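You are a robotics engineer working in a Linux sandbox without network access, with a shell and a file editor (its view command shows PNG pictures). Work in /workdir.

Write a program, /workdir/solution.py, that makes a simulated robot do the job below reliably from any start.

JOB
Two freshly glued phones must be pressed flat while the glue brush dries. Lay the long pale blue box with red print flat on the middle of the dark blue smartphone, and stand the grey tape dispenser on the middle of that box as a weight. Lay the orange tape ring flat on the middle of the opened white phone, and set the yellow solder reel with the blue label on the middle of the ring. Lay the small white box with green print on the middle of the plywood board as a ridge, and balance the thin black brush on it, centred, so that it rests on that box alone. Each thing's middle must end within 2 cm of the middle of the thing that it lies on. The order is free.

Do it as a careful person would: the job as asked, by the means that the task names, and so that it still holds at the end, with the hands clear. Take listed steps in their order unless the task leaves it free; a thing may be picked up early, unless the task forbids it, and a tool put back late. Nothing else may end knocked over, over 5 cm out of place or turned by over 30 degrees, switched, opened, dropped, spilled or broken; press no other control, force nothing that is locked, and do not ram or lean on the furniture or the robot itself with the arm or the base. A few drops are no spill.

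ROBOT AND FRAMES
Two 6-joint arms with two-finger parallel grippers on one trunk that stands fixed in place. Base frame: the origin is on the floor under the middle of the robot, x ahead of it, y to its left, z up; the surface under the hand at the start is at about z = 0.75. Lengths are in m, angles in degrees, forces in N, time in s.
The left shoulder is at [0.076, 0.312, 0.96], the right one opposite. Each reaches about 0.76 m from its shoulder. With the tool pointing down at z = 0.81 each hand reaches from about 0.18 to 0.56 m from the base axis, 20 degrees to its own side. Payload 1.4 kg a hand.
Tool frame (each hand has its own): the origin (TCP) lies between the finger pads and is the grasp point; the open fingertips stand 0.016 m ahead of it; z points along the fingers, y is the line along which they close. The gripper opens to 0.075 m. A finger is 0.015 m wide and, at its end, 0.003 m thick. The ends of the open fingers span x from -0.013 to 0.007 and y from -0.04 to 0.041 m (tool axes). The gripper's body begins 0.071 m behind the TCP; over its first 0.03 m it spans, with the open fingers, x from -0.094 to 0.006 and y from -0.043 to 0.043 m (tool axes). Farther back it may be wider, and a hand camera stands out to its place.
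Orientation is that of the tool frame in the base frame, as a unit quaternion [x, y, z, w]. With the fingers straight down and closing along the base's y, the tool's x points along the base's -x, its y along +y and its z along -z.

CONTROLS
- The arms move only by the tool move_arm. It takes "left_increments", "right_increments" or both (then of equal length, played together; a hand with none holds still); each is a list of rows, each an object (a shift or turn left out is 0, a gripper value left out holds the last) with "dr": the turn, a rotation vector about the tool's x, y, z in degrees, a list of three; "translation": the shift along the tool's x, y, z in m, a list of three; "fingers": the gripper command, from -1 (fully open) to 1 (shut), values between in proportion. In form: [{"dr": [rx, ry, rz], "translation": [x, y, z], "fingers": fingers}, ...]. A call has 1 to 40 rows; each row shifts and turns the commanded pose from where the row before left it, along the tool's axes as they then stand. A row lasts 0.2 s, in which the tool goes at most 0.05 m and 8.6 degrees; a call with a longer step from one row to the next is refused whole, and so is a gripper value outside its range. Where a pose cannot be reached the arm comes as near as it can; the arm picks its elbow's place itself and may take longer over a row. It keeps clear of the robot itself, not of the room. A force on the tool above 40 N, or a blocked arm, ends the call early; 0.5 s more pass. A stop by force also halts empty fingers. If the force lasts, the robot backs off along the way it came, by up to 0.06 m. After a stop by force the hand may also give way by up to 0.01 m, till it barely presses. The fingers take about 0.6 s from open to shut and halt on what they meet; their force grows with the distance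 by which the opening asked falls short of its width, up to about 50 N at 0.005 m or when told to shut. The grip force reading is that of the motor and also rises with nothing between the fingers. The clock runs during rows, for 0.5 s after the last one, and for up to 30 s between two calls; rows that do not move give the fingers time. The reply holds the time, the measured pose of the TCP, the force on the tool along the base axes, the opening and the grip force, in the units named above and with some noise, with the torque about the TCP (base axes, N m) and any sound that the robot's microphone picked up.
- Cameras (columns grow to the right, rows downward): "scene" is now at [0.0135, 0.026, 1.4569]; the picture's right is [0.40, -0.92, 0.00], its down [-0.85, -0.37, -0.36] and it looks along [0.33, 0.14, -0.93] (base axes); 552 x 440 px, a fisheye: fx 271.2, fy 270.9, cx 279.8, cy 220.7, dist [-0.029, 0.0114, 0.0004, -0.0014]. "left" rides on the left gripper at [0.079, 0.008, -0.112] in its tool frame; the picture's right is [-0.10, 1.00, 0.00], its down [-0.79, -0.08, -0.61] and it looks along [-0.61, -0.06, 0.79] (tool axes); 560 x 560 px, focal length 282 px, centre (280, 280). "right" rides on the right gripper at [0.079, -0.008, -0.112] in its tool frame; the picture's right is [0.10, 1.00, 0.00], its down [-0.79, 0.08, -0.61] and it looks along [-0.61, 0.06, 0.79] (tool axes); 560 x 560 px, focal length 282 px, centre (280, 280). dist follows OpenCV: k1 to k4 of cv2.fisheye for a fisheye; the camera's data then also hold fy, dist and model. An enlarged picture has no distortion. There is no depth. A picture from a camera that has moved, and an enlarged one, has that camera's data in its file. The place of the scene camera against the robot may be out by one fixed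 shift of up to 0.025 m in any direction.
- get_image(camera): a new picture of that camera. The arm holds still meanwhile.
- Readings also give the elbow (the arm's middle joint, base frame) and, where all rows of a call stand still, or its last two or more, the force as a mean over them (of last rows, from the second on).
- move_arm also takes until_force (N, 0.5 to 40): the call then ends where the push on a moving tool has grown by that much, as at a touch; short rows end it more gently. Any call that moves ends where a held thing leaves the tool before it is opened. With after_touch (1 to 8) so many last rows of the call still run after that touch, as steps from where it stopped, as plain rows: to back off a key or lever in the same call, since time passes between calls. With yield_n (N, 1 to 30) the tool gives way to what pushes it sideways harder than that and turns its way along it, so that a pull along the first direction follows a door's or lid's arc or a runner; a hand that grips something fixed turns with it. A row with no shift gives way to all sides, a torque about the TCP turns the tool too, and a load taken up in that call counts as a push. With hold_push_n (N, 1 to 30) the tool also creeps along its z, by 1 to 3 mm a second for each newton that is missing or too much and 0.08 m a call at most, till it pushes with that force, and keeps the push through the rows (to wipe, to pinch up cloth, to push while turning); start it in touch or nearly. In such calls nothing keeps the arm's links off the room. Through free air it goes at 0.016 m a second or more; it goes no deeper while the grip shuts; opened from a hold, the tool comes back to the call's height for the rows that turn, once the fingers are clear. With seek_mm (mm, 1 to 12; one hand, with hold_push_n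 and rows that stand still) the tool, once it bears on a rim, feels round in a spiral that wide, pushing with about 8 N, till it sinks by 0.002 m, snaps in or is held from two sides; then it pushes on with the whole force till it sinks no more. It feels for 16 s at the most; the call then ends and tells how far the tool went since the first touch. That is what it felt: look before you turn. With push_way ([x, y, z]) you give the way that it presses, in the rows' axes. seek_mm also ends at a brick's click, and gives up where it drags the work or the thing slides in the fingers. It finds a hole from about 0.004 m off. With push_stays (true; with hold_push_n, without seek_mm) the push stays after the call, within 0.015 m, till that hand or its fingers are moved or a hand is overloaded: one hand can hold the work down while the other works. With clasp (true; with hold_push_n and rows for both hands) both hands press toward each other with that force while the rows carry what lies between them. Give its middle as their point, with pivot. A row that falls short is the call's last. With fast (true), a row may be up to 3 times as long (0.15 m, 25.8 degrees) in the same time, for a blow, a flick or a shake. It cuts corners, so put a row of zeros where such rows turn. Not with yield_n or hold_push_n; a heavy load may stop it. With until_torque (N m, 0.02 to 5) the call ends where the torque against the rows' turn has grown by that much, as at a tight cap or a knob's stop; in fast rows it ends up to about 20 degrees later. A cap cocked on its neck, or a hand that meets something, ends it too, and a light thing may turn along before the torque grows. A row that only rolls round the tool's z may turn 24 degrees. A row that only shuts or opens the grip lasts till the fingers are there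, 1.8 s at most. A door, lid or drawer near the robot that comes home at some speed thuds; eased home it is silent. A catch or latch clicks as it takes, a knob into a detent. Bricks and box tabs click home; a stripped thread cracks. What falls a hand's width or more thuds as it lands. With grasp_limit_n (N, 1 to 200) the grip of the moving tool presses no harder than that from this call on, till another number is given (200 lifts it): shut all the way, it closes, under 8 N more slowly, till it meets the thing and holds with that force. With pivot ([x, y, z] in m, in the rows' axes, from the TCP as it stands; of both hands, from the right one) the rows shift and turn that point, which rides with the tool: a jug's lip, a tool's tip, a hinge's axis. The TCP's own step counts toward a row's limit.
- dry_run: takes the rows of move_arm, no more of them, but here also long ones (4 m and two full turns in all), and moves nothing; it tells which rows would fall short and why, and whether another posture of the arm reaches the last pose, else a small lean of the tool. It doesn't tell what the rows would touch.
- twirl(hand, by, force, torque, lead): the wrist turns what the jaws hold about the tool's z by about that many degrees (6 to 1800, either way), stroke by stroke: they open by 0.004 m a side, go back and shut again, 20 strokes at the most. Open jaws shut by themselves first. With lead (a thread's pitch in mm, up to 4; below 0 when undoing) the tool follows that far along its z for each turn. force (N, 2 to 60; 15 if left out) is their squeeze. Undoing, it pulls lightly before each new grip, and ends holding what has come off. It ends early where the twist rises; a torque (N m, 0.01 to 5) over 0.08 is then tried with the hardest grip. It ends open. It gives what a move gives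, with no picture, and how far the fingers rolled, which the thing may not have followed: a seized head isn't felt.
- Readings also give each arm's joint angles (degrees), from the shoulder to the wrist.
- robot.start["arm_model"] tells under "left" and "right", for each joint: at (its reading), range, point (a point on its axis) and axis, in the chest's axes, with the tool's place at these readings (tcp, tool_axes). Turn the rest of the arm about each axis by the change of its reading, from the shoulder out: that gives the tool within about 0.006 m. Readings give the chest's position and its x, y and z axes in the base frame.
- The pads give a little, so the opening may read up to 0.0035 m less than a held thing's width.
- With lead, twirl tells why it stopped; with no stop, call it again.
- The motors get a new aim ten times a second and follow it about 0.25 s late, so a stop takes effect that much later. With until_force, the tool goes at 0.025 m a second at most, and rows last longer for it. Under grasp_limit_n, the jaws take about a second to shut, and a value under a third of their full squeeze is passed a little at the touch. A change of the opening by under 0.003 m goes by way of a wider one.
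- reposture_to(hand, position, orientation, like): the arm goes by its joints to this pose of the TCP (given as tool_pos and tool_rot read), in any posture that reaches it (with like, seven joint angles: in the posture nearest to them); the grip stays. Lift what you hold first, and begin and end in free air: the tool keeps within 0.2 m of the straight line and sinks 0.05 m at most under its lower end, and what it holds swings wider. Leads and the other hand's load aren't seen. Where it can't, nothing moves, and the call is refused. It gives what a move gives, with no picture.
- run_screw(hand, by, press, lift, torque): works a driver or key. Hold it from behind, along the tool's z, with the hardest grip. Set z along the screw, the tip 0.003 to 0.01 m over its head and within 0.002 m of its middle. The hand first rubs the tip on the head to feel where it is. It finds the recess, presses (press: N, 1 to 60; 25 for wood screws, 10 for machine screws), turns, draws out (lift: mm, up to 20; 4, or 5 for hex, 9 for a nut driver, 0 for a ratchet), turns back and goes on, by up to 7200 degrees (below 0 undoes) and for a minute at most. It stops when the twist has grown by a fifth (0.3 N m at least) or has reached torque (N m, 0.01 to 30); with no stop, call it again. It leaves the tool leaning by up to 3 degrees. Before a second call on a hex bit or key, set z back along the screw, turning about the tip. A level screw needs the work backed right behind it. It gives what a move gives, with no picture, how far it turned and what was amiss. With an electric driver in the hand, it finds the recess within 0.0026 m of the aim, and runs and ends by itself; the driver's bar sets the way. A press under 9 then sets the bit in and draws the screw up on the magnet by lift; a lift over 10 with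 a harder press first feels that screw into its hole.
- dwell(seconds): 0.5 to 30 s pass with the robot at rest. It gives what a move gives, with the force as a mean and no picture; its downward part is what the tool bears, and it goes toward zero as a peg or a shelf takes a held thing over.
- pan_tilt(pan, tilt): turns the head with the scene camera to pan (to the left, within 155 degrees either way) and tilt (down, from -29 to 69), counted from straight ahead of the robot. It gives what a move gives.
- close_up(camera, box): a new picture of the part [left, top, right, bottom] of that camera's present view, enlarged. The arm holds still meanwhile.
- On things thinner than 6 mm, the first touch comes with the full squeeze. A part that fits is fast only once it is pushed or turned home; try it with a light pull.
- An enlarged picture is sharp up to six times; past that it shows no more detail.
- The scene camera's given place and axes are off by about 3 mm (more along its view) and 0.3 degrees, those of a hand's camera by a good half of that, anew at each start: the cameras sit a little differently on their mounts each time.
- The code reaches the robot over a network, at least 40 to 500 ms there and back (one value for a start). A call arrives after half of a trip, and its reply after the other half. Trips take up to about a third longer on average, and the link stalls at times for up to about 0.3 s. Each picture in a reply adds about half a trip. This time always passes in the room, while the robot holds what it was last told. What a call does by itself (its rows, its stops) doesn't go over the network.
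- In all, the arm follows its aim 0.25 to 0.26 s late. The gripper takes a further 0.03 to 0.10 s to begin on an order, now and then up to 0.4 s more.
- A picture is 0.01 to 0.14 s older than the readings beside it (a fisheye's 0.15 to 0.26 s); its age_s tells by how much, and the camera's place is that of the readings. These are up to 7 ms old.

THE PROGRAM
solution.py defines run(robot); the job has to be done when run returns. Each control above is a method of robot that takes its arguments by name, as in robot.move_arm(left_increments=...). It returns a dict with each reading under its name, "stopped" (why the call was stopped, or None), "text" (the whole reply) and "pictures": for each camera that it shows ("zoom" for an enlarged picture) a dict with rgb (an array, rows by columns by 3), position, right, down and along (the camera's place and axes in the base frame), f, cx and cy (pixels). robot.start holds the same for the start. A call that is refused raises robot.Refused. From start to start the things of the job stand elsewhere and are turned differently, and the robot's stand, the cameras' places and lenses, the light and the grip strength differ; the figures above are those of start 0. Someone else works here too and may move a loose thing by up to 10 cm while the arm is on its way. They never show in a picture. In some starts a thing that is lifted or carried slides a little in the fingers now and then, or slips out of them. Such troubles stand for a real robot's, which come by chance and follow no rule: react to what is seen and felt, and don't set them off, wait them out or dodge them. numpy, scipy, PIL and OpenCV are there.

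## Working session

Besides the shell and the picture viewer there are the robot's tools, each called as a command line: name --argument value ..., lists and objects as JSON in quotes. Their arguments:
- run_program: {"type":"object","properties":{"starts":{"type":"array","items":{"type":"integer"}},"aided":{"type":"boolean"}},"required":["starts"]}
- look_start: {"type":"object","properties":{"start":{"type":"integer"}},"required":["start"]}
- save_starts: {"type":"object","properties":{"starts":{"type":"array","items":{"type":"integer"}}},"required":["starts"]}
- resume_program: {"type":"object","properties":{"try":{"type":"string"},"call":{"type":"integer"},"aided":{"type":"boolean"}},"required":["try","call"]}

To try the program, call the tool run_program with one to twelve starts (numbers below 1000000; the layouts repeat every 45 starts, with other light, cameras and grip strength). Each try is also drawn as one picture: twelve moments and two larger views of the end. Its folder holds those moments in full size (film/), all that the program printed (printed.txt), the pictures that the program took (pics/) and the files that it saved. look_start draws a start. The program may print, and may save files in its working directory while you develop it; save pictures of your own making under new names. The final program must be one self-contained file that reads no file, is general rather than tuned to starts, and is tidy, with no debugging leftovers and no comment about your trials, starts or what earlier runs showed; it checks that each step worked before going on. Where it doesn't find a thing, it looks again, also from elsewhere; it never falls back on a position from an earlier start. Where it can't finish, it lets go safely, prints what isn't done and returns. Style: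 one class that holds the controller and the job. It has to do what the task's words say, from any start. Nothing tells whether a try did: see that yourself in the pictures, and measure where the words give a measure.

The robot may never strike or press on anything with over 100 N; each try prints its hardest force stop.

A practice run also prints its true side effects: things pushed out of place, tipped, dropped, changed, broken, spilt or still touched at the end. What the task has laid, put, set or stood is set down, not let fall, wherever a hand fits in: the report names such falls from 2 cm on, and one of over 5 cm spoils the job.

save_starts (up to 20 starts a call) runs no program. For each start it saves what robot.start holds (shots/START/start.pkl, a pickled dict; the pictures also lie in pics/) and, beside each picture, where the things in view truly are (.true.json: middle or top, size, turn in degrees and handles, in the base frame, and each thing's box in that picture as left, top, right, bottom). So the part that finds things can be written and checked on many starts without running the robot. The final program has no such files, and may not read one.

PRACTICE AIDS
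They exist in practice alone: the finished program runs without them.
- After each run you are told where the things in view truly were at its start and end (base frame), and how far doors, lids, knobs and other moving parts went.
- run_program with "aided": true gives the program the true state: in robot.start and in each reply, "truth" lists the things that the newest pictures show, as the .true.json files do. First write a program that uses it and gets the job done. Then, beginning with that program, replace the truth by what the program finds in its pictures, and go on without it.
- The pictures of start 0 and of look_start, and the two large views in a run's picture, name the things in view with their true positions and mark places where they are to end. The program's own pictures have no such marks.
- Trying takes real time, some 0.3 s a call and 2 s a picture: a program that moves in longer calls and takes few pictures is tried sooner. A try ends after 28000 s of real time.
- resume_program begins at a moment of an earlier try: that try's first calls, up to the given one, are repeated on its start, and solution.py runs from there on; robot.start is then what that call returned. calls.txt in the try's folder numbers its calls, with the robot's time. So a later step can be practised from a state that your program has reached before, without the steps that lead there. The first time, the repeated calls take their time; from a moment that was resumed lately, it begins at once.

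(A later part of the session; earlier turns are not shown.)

```bash
cd /workdir; for s in 136 137; do echo == $s; sed -n '/TRANSFER blue box/,$p' runs/011_start$s/dbg.txt | grep -v "track ring\|track brush" | cut -c1-200 | head -64; done
```

```text
== 136
152 178.9 TRANSFER blue box
152 178.9   plan blue box smartphone 0.91 left [433 272 772 270 20]
153 183.5     fingers 70 -> 70.0 0.0 [0 -0 0 -0 -0]
156 188.8     go left [433 272 862 -90 20] off [2 1 1 -0 -0] calls 3 slack 2.1 F [-7.1  0.8 -0.5]
157 188.8   look left [148, 235, 246] (array([ 1. , -4.2,  0.5]), array([-2.8, -7.3,  1.7]))
157 188.8    track blue box True score 1.47 seen 1.00 fit [-2 0 0 0] moved [-2 0 0 0] 
157 188.8   plan blue box smartphone 0.90 left [432 272 772 270 20]
161 193.4     go left [432 272 809 -90 20] off [-2 -0 -2 0 0] calls 4 slack 2.2 F [-1.1  0.1  0.2]
162 193.4   look left [89, 163, 178] (array([ 0.9, -4.2,  0.3]), array([-3.3, -9.1,  1.1]))
162 193.4    track blue box True score 1.43 seen 1.00 fit [1 -1 0 0] moved [1 -1 0 0] search 1.18 0.80 [15 5 0 16]
162 193.4   plan blue box smartphone 0.90 left [432 272 772 270 20]
164 197.9     go left [432 272 774 270 20] off [0 -0 0 -0 -0] calls 2 slack 2.2 F [-0.5  0.2  3. ]
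165 200.3     fingers 0 -> 48.7 17.0 [-0 0 -0 0 0]
167 202.4     go left [432 272 794 -90 20] off [-0 0 1 0 0] calls 2 slack 2.2 F [ 3.2 -0.2 -3.4]
169 205.0     go left [453 162 799 -65 20] off [2 0 -1 0 -0] calls 2 slack 4.2 F [-3.4  1.4 -0.8]
171 207.6     go left [553 113 803 -40 20] off [-1 1 -1 0 -0] calls 2 slack 1.0 F [ 6.2 -2.7  0.5]
172 207.6   look left [54, 97, 112] (array([-0.1, -4. ,  0.7]), array([ -4.8, -11.3,   3.3]))
172 207.6    track smartphone True score 1.67 seen 0.51 fit [0 -2 0 -3] moved [0 -2 0 -3] 
174 210.4     go left [553 111 788 678 20] off [0 -1 -1 -0 -0] calls 2 slack 1.0 F [-6.7  2.4 -0.9]
175 212.0     touch [4 -1 -3 -0 1] F [ 2.2 -0.1  3.6]
176 213.1     fingers 70 -> 69.8 0.1 [0 -0 -2 -0 0]
178 215.4     go left [558 109 826 -42 21] off [3 -1 5 -0 0] calls 2 slack 0.5 F [13.5 -4.9 -0.8]
181 218.3     go left [561 108 874 -43 21] off [-4 0 3 0 0] calls 3 slack -0.1 F [-12.6   4.   -1.9]
184 223.7     go left [220 480 1000 29 0] off [-1 -0 2 0 1] calls 3 slack 0.4 F [-3.  -3.6 -2.4]
190 223.7 SURVEY drop 14 real 306 dispenser [396 397 750 0]; reel [577 -106 769 35]; blue box [559 108 759 -223]; white box [359 23 759 -244]; smartphone [555 112 750 270]; white phone [577 -105 750 9
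190 223.7    miss {'ring': 4.7, 'reel': 2.4, 'white box': 7.0, 'brush': 3.8, 'blue box': 6.2} missing []
190 223.7 TRANSFER dispenser
190 223.7   plan dispenser blue box 0.15 left [392 397 780 0 25]
191 228.3     fingers 75 -> 74.7 0.0 [-0 0 -0 -0 -0]
192 230.0     go left [392 397 874 -0 25] off [-0 3 7 0 -0] calls 1 slack 4.0 F [-3.1 -0.9  0.8]
193 231.2     go left [392 397 870 -0 25] off [1 0 -0 -0 0] calls 1 slack 4.0 F [-1.  -0.2  2.3]
194 231.2   look left [141, 219, 217] (array([ 1.8, -3.8,  0.7]), array([-3.1, -3. ,  5.5]))
194 231.2    track dispenser True score 1.53 seen 0.91 fit [1 0 0 0] moved [1 0 0 0] 
194 231.2   plan dispenser blue box 0.15 left [393 397 780 0 25]
195 233.4     go left [393 397 857 0 25] off [-1 -1 1 -0 -0] calls 1 slack 4.0 F [1.2 1.4 2. ]
196 233.4   look left [134, 204, 216] (array([ 1.8, -3.8,  0.7]), array([-3. , -3.1,  5.5]))
196 233.4    track dispenser True score 1.55 seen 0.90 fit [-9 0 0 0] moved [-9 0 0 0] 
196 233.4   plan dispenser blue box 0.15 left [385 397 780 0 25]
198 236.3     go left [385 397 857 -0 25] off [-0 -0 0 0 0] calls 2 slack 3.8 F [-2.1 -0.4 -1.2]
199 236.3   look left [132, 208, 218] (array([ 1.7, -3.8,  0.5]), array([-3. , -3.9,  5.5]))
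199 236.3    track dispenser True score 1.56 seen 0.91 fit [-2 0 0 0] moved [-2 0 0 0] 
199 236.3   plan dispenser blue box 0.15 left [383 397 780 0 25]
201 240.8     go left [383 397 782 0 25] off [-1 -1 -1 0 -0] calls 2 slack 3.8 F [0.3 0.5 1.7]
202 242.0     fingers 0 -> 57.7 58.0 [-0 -0 -0 -0 -0]
205 245.1     go left [382 396 801 -0 25] off [-3 -1 -1 -0 -1] calls 3 slack 3.8 F [ 0.8 -0.1 -8.1]
206 246.3     go left [379 396 833 -0 24] off [1 -0 -2 -0 0] calls 1 slack 3.8 F [-0.4 -0.1 -9. ]
212 253.9     go left [555 112 834 -43 25] off [-1 -0 -4 0 -0] calls 6 slack 1.6 F [ 1.5 -0.8 -7.5]
213 253.9   look left [67, 95, 90] (array([ 0. , -3.8,  0.5]), array([ -6.3, -10.4,   3.5]))
213 253.9    track blue box True score 1.17 seen 0.07 fit [-3 0 0 1] moved [0 0 0 0] 
215 256.6     go left [555 112 834 -43 25] off [0 -0 1 -0 0] calls 2 slack 1.4 F [ 0.3  0.  -7.3]
216 256.6   look left [71, 104, 111] (array([-0.1, -3.9,  0.4]), array([ -7.2, -12. ,   3.9]))
216 256.6    track blue box True score 1.55 seen 0.10 fit [-2 -1 0 1] moved [0 0 0 0] 
219 260.3     go left [555 112 819 -43 25] off [1 -0 -0 -0 -0] calls 3 slack 1.5 F [ 0.4 -0.5 -3.7]
220 261.8     touch [0 0 -5 0 0] F [ 0.5 -0.9 -2.2]
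221 263.2       text: left hand out of reach, approached as far as the arm can: row 1 (row 1: the arm can't take that pose from this posture; short by 0.0 m and 5.0 degrees)
221 263.2     fingers 75 -> 74.7 0.1 [-1 0 -0 -0 -0]
222 264.6       text: left hand out of reach, approached as far as the arm can: row 4 (row 4: the arm can't take that pose from this posture; short by 0.008 m and 0.0 degrees)
224 266.4     go left [556 111 906 -43 24] off [-4 -0 -2 -0 -1] calls 3 slack 0.2 F [ 4.8 -1.9  1.4]
225 267.6     go left [552 111 907 -43 24] off [-0 2 -3 0 -0] calls 1 slack 0.2 F [-3.3  0.9 -1.1]
228 273.0     go left [220 480 1000 29 0] off [-2 -2 0 -0 0] calls 3 slack 0.4 F [-4.2 -4.4 -3.1]
234 273.0    track dispenser True score 1.44 seen 1.00 fit [7 -5 0 2] moved [7 -5 0 2] search 1.44 1.00 [7 -5 0 362]
234 273.0 SURVEY drop 14 real 371 dispenser [568 103 783 -41]; reel [577 -106 769 35]; blue box [559 108 759 -223]; white box [359 23 759 -244]; smartphone [552 112 750 270]; white phone [577 -105 750
234 273.0    miss {'ring': 5.2, 'reel': 2.4, 'white box': 7.0, 'brush': 3.8, 'blue box': 9.0, 'dispenser': 9.9} missing []
234 273.0 TRANSFER dispenser
== 137
131 183.8 TRANSFER blue box
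131 183.8   plan blue box smartphone 0.57 left [350 104 772 271 30]
132 190.5     fingers 70 -> 69.8 0.1 [-0 0 0 0 0]
135 196.7     go left [350 104 862 -89 30] off [-2 -1 1 0 -0] calls 3 slack 3.9 F [-5.3  3.1  0. ]
136 196.7   look left [77, 122, 121] (array([-0.9,  2.8,  2.9]), array([5.9, 2.2, 2.4]))
136 196.7    track blue box True score 1.60 seen 0.90 fit [-1 -1 0 -1] moved [-1 -1 0 -1] 
136 196.7   plan blue box smartphone 0.55 left [349 104 772 269 30]
138 200.4     go left [349 104 809 -91 30] off [0 -0 -1 -0 0] calls 2 slack 3.8 F [-2.6  1.1  0.4]
139 200.4   look left [54, 105, 110] (array([-0.9,  2.7,  2.8]), array([5.8, 2.8, 1.9]))
139 200.4    track blue box True score 1.50 seen 1.00 fit [0 -1 0 1] moved [0 -1 0 1] 
139 200.4   plan blue box smartphone 0.52 left [349 103 772 270 30]
143 205.8     go left [349 103 774 270 30] off [-2 2 -2 0 -0] calls 4 slack 3.8 F [ 1.2 -0.3 -2. ]
144 208.4     fingers 0 -> 48.9 17.0 [1 0 0 0 -0]
146 210.8     go left [348 105 792 -90 30] off [0 1 0 -0 -0] calls 2 slack 3.7 F [ 0.2 -1.  -2.8]
148 214.7     go left [567 70 801 -80 30] off [-0 0 2 -0 0] calls 2 slack 1.2 F [-12.2   4.2  -0.1]
149 214.7   look left [64, 117, 125] (array([-1.3,  2.9,  2.6]), array([6.2, 1.8, 1.3]))
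149 214.7    track smartphone True score 1.61 seen 0.43 fit [0 -4 0 -0] moved [0 -4 0 -0] 
153 220.2     go left [567 66 786 280 30] off [-1 0 -5 -0 0] calls 4 slack 1.3 F [-3.3  2.7 -0.4]
154 221.9     touch [0 -0 -0 -0 0] F [ 7.6 -1.2  3.7]
155 223.3     fingers 70 -> 69.9 0.0 [0 0 -3 0 -0]
157 225.9     go left [566 66 823 -81 30] off [2 -1 4 0 0] calls 2 slack 1.0 F [12.9 -4.6 -1. ]
158 227.3     go left [569 65 874 -81 30] off [-0 -0 1 -0 0] calls 1 slack 0.2 F [-0.9  1.2 -1.8]
161 233.3     go left [220 480 1000 29 0] off [-4 -2 1 1 0] calls 3 slack 0.8 F [-2.6 -3.5 -3.9]
167 233.3 SURVEY drop 8 real 320 dispenser [409 309 750 0]; reel [622 -286 750 27]; blue box [568 63 759 -261]; white box [330 -121 759 -164]; smartphone [566 62 750 89]; white phone [588 -155 750 89]
167 233.3    miss {'white box': 0.7, 'brush': 3.2, 'blue box': 1.9} missing []
167 233.3 TRANSFER dispenser
167 233.3   plan dispenser blue box 0.42 left [404 309 780 0 30]
168 240.1     fingers 75 -> 74.9 0.2 [-0 1 0 -0 0]
170 244.1     go left [404 309 874 0 30] off [-0 2 2 -0 0] calls 2 slack 2.7 F [-1.5  1.7  2.2]
171 245.5     go left [404 309 870 0 30] off [1 0 1 0 0] calls 1 slack 2.7 F [0.5 0.6 1.3]
172 245.5   look left [157, 213, 230] (array([-3.6,  0.5,  2.1]), array([ 7.8, -3.3,  2. ]))
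172 245.5    track dispenser True score 1.44 seen 0.89 fit [4 1 0 0] moved [4 1 0 0] search 1.44 0.89 [4 1 0 -0]
172 245.5   plan dispenser blue box 0.49 left [408 310 780 0 30]
176 253.3     go left [408 310 857 0 30] off [1 1 0 0 -0] calls 4 slack 2.9 F [ 0.6 -1.1 -0.4]
177 253.3   look left [146, 213, 225] (array([-3.6,  0.3,  2. ]), array([ 7.9, -5.3,  1.9]))
177 253.3    track dispenser True score 1.40 seen 0.88 fit [-10 0 0 -1] moved [-10 0 0 -1] search 1.40 0.88 [-10 0 0 -1]
177 253.3   plan dispenser blue box 0.53 left [398 310 780 -0 30]
178 258.0     go left [398 310 857 -0 30] off [-0 1 -1 0 -0] calls 1 slack 2.7 F [ 6.7  0.  -1. ]
179 258.0   look left [149, 212, 218] (array([-3.5,  0.3,  2.2]), array([ 8.1, -4.8,  1.5]))
179 258.0    track dispenser True score 1.36 seen 0.89 fit [-8 -1 0 -0] moved [-8 -1 0 -0] search 1.35 0.90 [-5 -0 0 -0]
179 258.0   plan dispenser blue box 0.51 left [390 309 780 -1 30]
180 262.8     go left [390 309 857 -1 30] off [1 1 1 0 0] calls 1 slack 2.6 F [ 5.5 -0.2 -0.4]
181 262.8   look left [153, 218, 224] (array([-3.5,  0.4,  2.2]), array([ 8. , -4.5,  1.7]))
181 262.8    track dispenser True score 1.14 seen 0.91 fit [0 0 0 0] moved [0 0 0 0] search 1.22 0.86 [-18 0 0 0]
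181 262.8   plan dispenser blue box 0.49 left [390 309 780 -1 30]
183 270.2     go left [390 309 782 -1 30] off [1 -0 0 -0 0] calls 2 slack 2.6 F [0.4 0.2 3.2]
184 271.6     fingers 0 -> 58.0 57.0 [0 0 0 0 -0]
188 276.4     go left [391 309 802 -1 30] off [2 0 1 0 0] calls 4 slack 2.6 F [ 1.4 -0.8 -8. ]
189 277.9     go left [394 310 834 -1 30] off [-3 -0 -2 0 0] calls 1 slack 2.6 F [  0.5   0.5 -10.9]
194 285.2     go left [566 67 835 -71 30] off [-3 1 -7 0 -1] calls 5 slack 1.1 F [-3.7  1.8 -9.3]
195 285.2   look left [83, 143, 156] (array([-1.3,  3. ,  2.8]), array([ 6. ,  2.9, -1.4]))
195 285.2    track blue box True score 0.97 seen 0.04 fit [9 8 0 2] moved [0 0 0 0] 
199 290.7     go left [566 67 835 -71 30] off [0 -1 6 -0 0] calls 4 slack 1.5 F [-8.2  3.2 -6.6]
200 290.7   look left [92, 143, 150] (array([-1.4,  3.1,  2.6]), array([ 5.9,  3. , -0.7]))
200 290.7    track blue box True score 1.56 seen 0.10 fit [1 -1 0 0] moved [0 0 0 0] 
202 294.3     go left [566 67 820 -71 30] off [2 -0 -1 0 0] calls 2 slack 1.7 F [ 4.  -0.9 -3.3]
203 296.1     touch [0 -1 -4 0 0] F [ 0.5  1.3 -1.1]
204 297.7     fingers 75 -> 74.8 0.0 [11 -7 4 -0 3]
206 300.9     go left [579 59 912 -71 33] off [0 -1 1 0 0] calls 2 slack 0.1 F [ 8.  -4.3  2.1]
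209 307.0     go left [220 480 1000 29 0] off [-4 -1 2 0 0] calls 3 slack 0.7 F [-0.9 -3.7 -0.3]
215 307.0    track dispenser True score 1.32 seen 1.00 fit [1 -9 0 4] moved [1 -9 0 4] search 1.36 1.00 [4 -12 0 362]
215 307.0 SURVEY drop 8 real 411 dispenser [571 53 783 -67]; reel [622 -286 750 27]; blue box [568 63 759 -261]; white box [330 -121 759 -164]; smartphone [571 62 750 88]; white phone [588 -155 750 88
215 307.0    miss {'white box': 0.7, 'brush': 3.2, 'blue box': 3.5, 'dispenser': 11.0} missing []
215 307.0 TRANSFER dispenser
```

```bash
cd /workdir && wc -l dev/main.py dev/dbg.py && sed -n 1,330p dev/main.py
```

```text
  938 dev/main.py
   67 dev/dbg.py
 1005 total
"""Weigh down two freshly glued phones and balance the glue brush on a ridge.

The head camera maps the table top from above and finds the things on it by their shape and
colours. The arms' own readings are off by degrees, so each hand learns its true pose by matching
its camera's picture with that map. The things are then carried one by one, and the table is
looked over again after each, until every thing lies on the middle of the one it belongs on.

A thing's place is [x, y, height of its underside, yaw]. A hand's pose is [x, y, z, heading, tilt]:
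the fingers close level, across the heading, and lean toward it by the tilt.
"""
import cv2
import numpy as np
from scipy.optimize import least_squares
from scipy.spatial.transform import Rotation

# What goes on what, in the preferred order.
JOB = {"ring": "white phone", "reel": "ring", "white box": "board", "brush": "white box",
       "blue box": "smartphone", "dispenser": "blue box"}

# The map shows the table's plane at 1 mm a pixel, with x upward and y to the left.
TABLE = 0.75
MAP_CORNER = np.array([0.92, 0.64])
MAP_SHAPE = (800, 1260)
PIXEL = 0.001
TILES_X, TILES_Y = ((0.22, 0.5), (0.5, 0.86)), ((-0.19, 0.19), (-0.52, -0.19), (0.19, 0.56))
MEAN_COLOUR = np.array([138, 100, 90], np.float32)

# Ranges of brightness, of (R - G) / (R + G + B) and of (G - B) / (R + G + B).
COLOURS = {
    "white": ((135, 999), (-0.06, 0.04), (-0.06, 0.045)),
    "pale": ((95, 999), (-0.06, 0.055), (-0.06, 0.085)),
    "grey": ((45, 235), (-0.04, 0.055), (-0.04, 0.035)),
    "black": ((0, 66), (-0.06, 0.05), (-0.06, 0.05)),
    "red": ((0, 190), (0.17, 1), (-0.09, 0.06)),
    "green": ((50, 215), (-1, -0.02), (0.085, 1)),
    "navy": ((15, 150), (-0.15, 0.03), (-1, -0.04)),
    "blue": ((55, 235), (-1, -0.015), (-1, -0.035)),
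    "yellow": ((45, 230), (-0.02, 0.15), (0.11, 1)),
    "orange": ((30, 210), (0.17, 0.5), (0.125, 1)),
    "amber": ((70, 235), (0.055, 0.5), (0.055, 1)),
    "cream": ((135, 999), (-0.05, 0.075), (0.02, 0.17)),
    "brown": ((55, 140), (0.12, 0.23), (0.05, 0.12)),
}

# Sizes in mm, in the thing's own axes (x along it, z up from its underside).
# paint: (colour, share of the region that shows it, region); a region is a block
#   (x0, x1, y0, y1, z0, z1) or a band round the axis (r0, r1, z0, z1).
# lines: further sharp edges, as (x, y, z) corners; circles: the like, as (r, z).
# walls: the height of its upright sides, where that is not its whole height.
THINGS = {
    "dispenser": dict(
        size=(150, 58, 72), walls=0,
        paint=[("cream", 0.7, (-48, -12, -6, 6, 67, 71)), ("cream", 0.85, (10, 60, -6, 6, 58, 63)),
               ("grey", 0.8, (68, 73, 13, 25, 52, 53)), ("grey", 0.8, (68, 73, -25, -13, 52, 53)),
               ("grey", 0.55, (-70, 60, -26, 26, 5, 25))],
        lines=[[(-72, 27 * s, 24), (-60, 27 * s, 42), (-35, 27 * s, 52), (20, 27 * s, 33), (40, 27 * s, 34),
                (56, 27 * s, 53), (74, 27 * s, 53)] for s in (-1, 1)]
        + [[(-53, 9.5 * s, 62), (-40, 9.5 * s, 70), (-24, 9.5 * s, 72), (70, 9.5 * s, 55)] for s in (-1, 1)]
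        + [[(75, -25, 53), (75, 25, 53)]]),
    "reel": dict(
        size=(52, 52, 26), round=True, circles=[(23, 26)],
        paint=[("blue", 0.65, (8, 21, 26, 26)), ("yellow", 0.7, (24, 25, 26, 26)),
               ("white", 0.35, (-16, -8, -12, 12, 26, 26))]),
    "blue box": dict(
        size=(120, 50, 24), lines=[[(-58, -18, 24), (58, -18, 24)]],
        paint=[("white", 0.75, (-57, -2, -14, 23, 24, 24)), ("white", 0.95, (2, 22, -14, 23, 24, 24)),
               ("red", 0.9, (29, 46, 0, 12, 24, 24)), ("red", 0.6, (-50, -31, 1, 10, 24, 24))]),
    "white box": dict(
        size=(100, 40, 30), lines=[[(-48, -15, 30), (48, -15, 30)]],
        paint=[("white", 0.7, (-47, -2, -12, 18, 30, 30)), ("white", 0.95, (2, 18, -12, 18, 30, 30)),
               ("green", 0.9, (24, 38, 0, 9, 30, 30)), ("green", 0.7, (-45, 45, -19, -16, 30, 30))]),
    "smartphone": dict(
        size=(158, 76, 9), walls=7,
        paint=[("navy", 0.9, (-73, 0, -32, 32, 9, 9)), ("navy", 0.9, (0, 73, -32, 32, 9, 9))]),
    "white phone": dict(
        size=(142, 72, 7),
        paint=[("grey", 0.85, (-56, 0, -20, 20, 6, 6)), ("grey", 0.85, (18, 36, -20, 20, 6, 6)),
               ("amber", 0.5, (10, 15, -22, 4, 6, 6)), ("not amber", 0.85, (42, 65, -28, 28, 5, 5)),
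               ("pale", 0.8, (-62, 62, 34.5, 35.5, 6, 6)), ("pale", 0.8, (-62, 62, -35.5, -34.5, 6, 6))]),
    "board": dict(
        size=(266, 108, 9),
        paint=[("brown", 0.85, (-126, -30, -48, 48, 9, 9)), ("brown", 0.85, (30, 126, -48, 48, 9, 9))]),
    "ring": dict(
        size=(52, 52, 12), round=True, circles=[(17.5, 12)],
        paint=[("amber", 0.85, (19, 25, 12, 12)), ("orange", 0.35, (26, 26, 2, 9)),
               ("orange", 0.3, (17.5, 17.5, 2, 9))]),
    "brush": dict(
        size=(140, 10, 16), walls=5,
        paint=[("black", 0.9, (-25, 20, -2, 2, 3, 5)), ("black", 0.9, (20, 66, -2, 2, 3, 5)),
               ("pale", 0.45, (-64, -40, -3, 3, 12, 16)), ("black", 0.25, (-70, -32, -4, 4, 2, 5)),
               ("not black", 0.6, (-30, 70, 9, 13, 3, 3)), ("not black", 0.6, (-30, 70, -13, -9, 3, 3))]),
}
# Matches (colours + 1.5 edges) at which a thing is still there, newly found, and beyond doubt.
STILL_THERE, FOUND, CERTAIN = 1.05, 1.3, 1.45

# How each thing is gripped. tips: heights of the fingertips over its underside; shifts: distances
# from its middle, along it (both in mm, best first); squeeze in N; tilt: the most, in degrees;
# turn: its yaw on its support, in degrees, and how much that matters.
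GRIPS = {
    "ring": dict(tips=(1,), shifts=(0,), squeeze=20, tilt=45, turn=(0, 0)),
    "reel": dict(tips=(3,), shifts=(0,), squeeze=25, tilt=45, turn=(0, 0)),
    "white box": dict(tips=(6, 12), shifts=(0, -18, 18), squeeze=20, tilt=40, turn=(0, 0)),
    "brush": dict(tips=(0,), shifts=(0, 15, 30), squeeze=20, tilt=40, turn=(90, 1)),
    "blue box": dict(tips=(5, 11), shifts=(0, -20, 20), squeeze=20, tilt=45, turn=(0, 0.6)),
    "dispenser": dict(tips=(13,), shifts=(0,), squeeze=200, tilt=35, turn=(0, 1)),
}
REEL_TAIL = 0.006  # the reel's loose wire end shifts its middle off its axis

# The arms: where they swivel, and their links from the shoulder to the fingers.
ARM_BASES = {"left": np.array([0.06, 0.3, 0.96]), "right": np.array([0.06, -0.3, 0.96])}
SHOULDER_OUT, UPPER_ARM, FOREARM, ELBOW_OFFSET, WRIST_LINK = 0.02, 0.264, 0.2522, np.radians(13.76), 0.074
WRIST_TO_TCP = np.array([0.044, 0, 0.1663])
DOWN = np.diag([-1.0, 1.0, -1.0])
PARKED = {"left": np.array([0.22, 0.48, 1.0, 0.5, 0.0]), "right": np.array([0.24, -0.36, 1.0, -0.2, 0.0])}
RIGHTMOST = -0.49  # for a wrist; a wall stands at the table's right end

# The gripper in its own axes. A finger's sections, as (z, front x, back x, thickness).
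FINGER = ((0.016, 0.007, -0.008, 0.003), (0.0, 0.009, -0.014, 0.008), (-0.02, 0.011, -0.027, 0.015),
          (-0.04, 0.013, -0.041, 0.024), (-0.062, 0.015, -0.056, 0.034))
FINGERTIP = np.array([0.003, 0, 0.016])
WIDEST = 0.075
RAIL_ROW = 372  # a hand's picture shows only the gripper from this row on


class PhonePress:
    """The controller and the job."""

    def __init__(self, robot):
        self.robot = robot
        self.state = robot.start
        self.places = {}
        self.homes = {}
        self.errors = {hand: np.zeros(6) for hand in ARM_BASES}
        self.openings = dict.fromkeys(ARM_BASES, WIDEST)
        self.held = None
        self.tile_boxes = []
        self.camera_drop = 0.0
        self.table_view = None
        self.table_detail = {}
        self.tries = dict.fromkeys(JOB, 0)

    # ------------------------------------------------------------------ geometry

    @staticmethod
    def turn(yaw):
        return Rotation.from_euler("z", yaw).as_matrix()

    @staticmethod
    def way(heading):
        return np.stack([np.cos(heading), np.sin(heading)], -1)

    @staticmethod
    def wrap(angle):
        return (angle + np.pi) % (2 * np.pi) - np.pi

    @staticmethod
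    def size(name):
        return np.array(THINGS[name]["size"]) / 1000

    def top(self, name):
        return self.places[name][2] + self.size(name)[2]

    def put(self, points, place):
        """Points of a thing's own frame, in the base frame."""
        return points @ self.turn(place[3]).T + place[:3]

    @staticmethod
    def circle(radius, z, count=40):
        angles = np.linspace(0, 2 * np.pi, count + 1)
        return np.c_[radius * np.cos(angles), radius * np.sin(angles), np.full(count + 1, z)]

    def outline(self, name, z):
        """The closed outline of a thing's footprint, at a height of its own frame."""
        a, b = self.size(name)[:2] / 2
        if THINGS[name].get("round"):
            return self.circle(a, z)
        return np.array([(a, b, z), (-a, b, z), (-a, -b, z), (a, -b, z), (a, b, z)])

    def hull(self, name, grown):
        """Points that enclose a thing where it is, with a margin."""
        if THINGS[name].get("walls") == 0:
            upper = np.concatenate(THINGS[name]["lines"]) / 1000
        else:
            upper = self.outline(name, self.size(name)[2])
        points = np.r_[self.outline(name, 0), upper][:, None] + self.circle(grown, 0, 8)
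        return self.put(points.reshape(-1, 3), self.places[name])

    def covers(self, name, point):
        """Whether a thing's footprint holds the point."""
        outline = self.put(self.outline(name, 0), self.places[name])[:, :2].astype(np.float32)
        return cv2.pointPolygonTest(outline, (float(point[0]), float(point[1])), False) > 0

    def load(self, name):
        """The things that lie over this one, highest first."""
        over = [other for other, place in self.places.items()
                if other != name and place[2] > self.top(name) - 0.002 and self.covers(name, place)]
        return sorted(over, key=self.top, reverse=True)

    # ------------------------------------------------------------------ pictures

    @staticmethod
    def camera_axes(picture):
        return np.array([picture["right"], picture["down"], picture["along"]])

    def project(self, picture, points):
        x, y, z = self.camera_axes(picture) @ (np.asarray(points) - picture["position"]).T
        if "dist" in picture:
            off = np.hypot(x, y) + 1e-9
            angle = np.arctan2(off, z)
            z = off / (angle * np.polyval([*picture["dist"][::-1], 1], angle ** 2))
        return np.c_[picture["cx"] + picture["f"] * x / z, picture["cy"] + picture["f"] * y / z]

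    def sights(self, picture, pixels):
        """The unit lines of sight through pixels of a picture without distortion."""
        rays = np.c_[pixels - (picture["cx"], picture["cy"]), np.full(len(pixels), picture["f"])]
        return rays @ self.camera_axes(picture) / np.linalg.norm(rays, axis=1, keepdims=True)

    @staticmethod
    def along_sight(eye, points, z):
        """Where the lines of sight through the points meet a height."""
        return eye + (points - eye) * (eye[2] - z) / np.maximum(eye[2] - points[..., 2:3], 0.002)

    def on_map(self, eye, points):
        """The rows and columns of the map in which points appear from the eye."""
        return (MAP_CORNER - self.along_sight(eye, points, TABLE)[..., :2]) / PIXEL

    @staticmethod
    def fill(image, columns_rows, value):
        cv2.fillConvexPoly(image, cv2.convexHull(np.round(columns_rows).astype(np.int32, order="C")), value)

    @staticmethod
    def lens(picture):
        return np.array([[picture["f"], 0, picture["cx"] - 0.5], [0, picture["f"], picture["cy"] - 0.5], [0, 0, 1]])

    def flatten(self, picture):
        """A picture laid on the table's plane, and the part of the map that it shows."""
        plane = np.array([[0, -PIXEL, MAP_CORNER[0]], [-PIXEL, 0, MAP_CORNER[1]], [0, 0, TABLE]])
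        plane[:, 2] -= picture["position"]
        warp = self.lens(picture) @ self.camera_axes(picture) @ plane
        free = picture.get("free", np.ones(picture["rgb"].shape[:2], np.uint8))
        rgb, shown = (cv2.warpPerspective(image, warp, MAP_SHAPE[::-1], flags=cv2.INTER_LINEAR | cv2.WARP_INVERSE_MAP)
                      for image in (picture["rgb"], free))
        rows, columns = np.ogrid[:MAP_SHAPE[0], :MAP_SHAPE[1]]
        ahead = warp[2, 0] * columns + warp[2, 1] * rows + warp[2, 2] > 0
        return rgb.astype(np.float32), (cv2.erode(shown, np.ones((5, 5), np.uint8)) > 0) & ahead

    def mosaic(self, tiles):
        """The head's enlarged pictures joined into one view, evened out in exposure and colour."""
        tiles = [dict(tile, position=np.subtract(tile["position"], (0, 0, self.camera_drop))) for tile in tiles]
        rgb, shown = self.flatten(tiles[0])
        for tile in tiles[1:]:
            part, new = self.flatten(tile)
            rgb[new & ~shown] = part[new & ~shown] * rgb[new & shown].mean(0) / part[new & shown].mean(0)
            shown |= new
        rgb *= MEAN_COLOUR / rgb[100:600, 170:1090].mean((0, 1))
        return self.make_view(rgb, shown, tiles[0]["position"])

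    @staticmethod
    def make_view(rgb, shown, eye):
        """What the finders work on: colour coordinates and the direction of edges."""
        red, green, blue = cv2.split(rgb)
        total = red + green + blue + 10
        smooth = cv2.GaussianBlur(np.log(rgb + 25), (0, 0), 0.8)
        down, right = (cv2.Sobel(smooth, cv2.CV_32F, *way, scale=1 / 8) for way in ((0, 1), (1, 0)))
        dd, rr, dr = ((a * b) @ np.ones(3, np.float32) for a, b in ((down, down), (right, right), (down, right)))
        scale = np.sqrt(dd + rr + 1e-6) * (np.sqrt(dd + rr) + 0.15)
        return dict(rgb=rgb, shown=shown, eye=eye, edges=((dd - rr) / scale, 2 * dr / scale), colours={},
                    tones=(total / 3, (red - green) / total, (green - blue) / total))

    def colour(self, view, name):
        """How well each pixel of a view fits a colour, from 0 to 1."""
        if name.startswith("not "):
            return 1 - self.colour(view, name[4:])
        if name not in view["colours"]:
            fits = [np.minimum(tone - low, high - tone) / soft + 0.5
                    for tone, (low, high), soft in zip(view["tones"], COLOURS[name], (24, 0.025, 0.025))]
            view["colours"][name] = np.minimum.reduce(fits).clip(0, 1) * view["shown"]
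        return view["colours"][name]

    def bare(self, shown, eye, names):
        """The part of what is shown that the named things leave free, seen from the eye."""
        free = shown.astype(np.float32)
        for name in names:
            self.fill(free, self.on_map(eye, self.hull(name, 0.005))[:, ::-1], 0)
        return free

    # ------------------------------------------------------------------ finding things

    @staticmethod
    def region_points(region):
        """Points spread evenly through a region of THINGS."""
        spread = np.random.default_rng(0).random((120, 3))
        if len(region) == 6:
            return (region[::2] + spread * np.subtract(region[1::2], region[::2])) / 1000
        radius, z = (region[::2] + spread[:, :2] * np.subtract(region[1::2], region[::2])).T
        angle = np.linspace(0, 2 * np.pi, len(spread), endpoint=False)
        return np.c_[radius * np.cos(angle), radius * np.sin(angle), z] / 1000

    def edge_points(self, name, place, eye):
        """Points on those edges of a thing that face the eye, and the edges' directions."""
        thing = THINGS[name]
        lines = [np.array(line) / 1000 for line in thing.get("lines", [])]
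        lines += [self.circle(r / 1000, z / 1000) for r, z in thing.get("circles", [])]
        walls = thing.get("walls", thing["size"][2]) / 1000
        if walls:
            lines.append(self.outline(name, walls))
        own_eye = (eye - place[:3]) @ self.turn(place[3])
        foot = self.outline(name, 0)
        lines += [np.array([a, b]) for a, b in zip(foot, foot[1:]) if np.cross(b - a, own_eye - a)[2] < 0]
        points, ways = [], []
        for line in lines:
            for a, b in zip(line, line[1:]):
                count = max(1, round(np.linalg.norm(b - a) / 0.004))
                points += [a + (b - a) * (i + 0.5) / count for i in range(count)]
                ways += [(b - a) / np.linalg.norm(b - a)] * count
        return np.array(points), np.array(ways)

    def sample(self, view, images, points, places):
        """The images' values at a thing's points (columns), for many places of it (rows)."""
        cos, sin = np.cos(places[:, 3:]), np.sin(places[:, 3:])
        x, y, z = points.T
        spots = np.stack([cos * x - sin * y, sin * x + cos * y, z + 0 * cos], -1) + places[:, None, :3]
        spots = np.ascontiguousarray(self.on_map(view["eye"], spots)[..., ::-1], np.float32)
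        return [cv2.remap(image, spots, None, cv2.INTER_LINEAR) for image in images]

    def match(self, view, name, places, free):
        """How well a thing's colours and edges are seen at places near each other, and how much of it."""
        paints = []
        for colour, share, region in THINGS[name]["paint"]:
            fits, seen = self.sample(view, (self.colour(view, colour), free), self.region_points(region), places)
```

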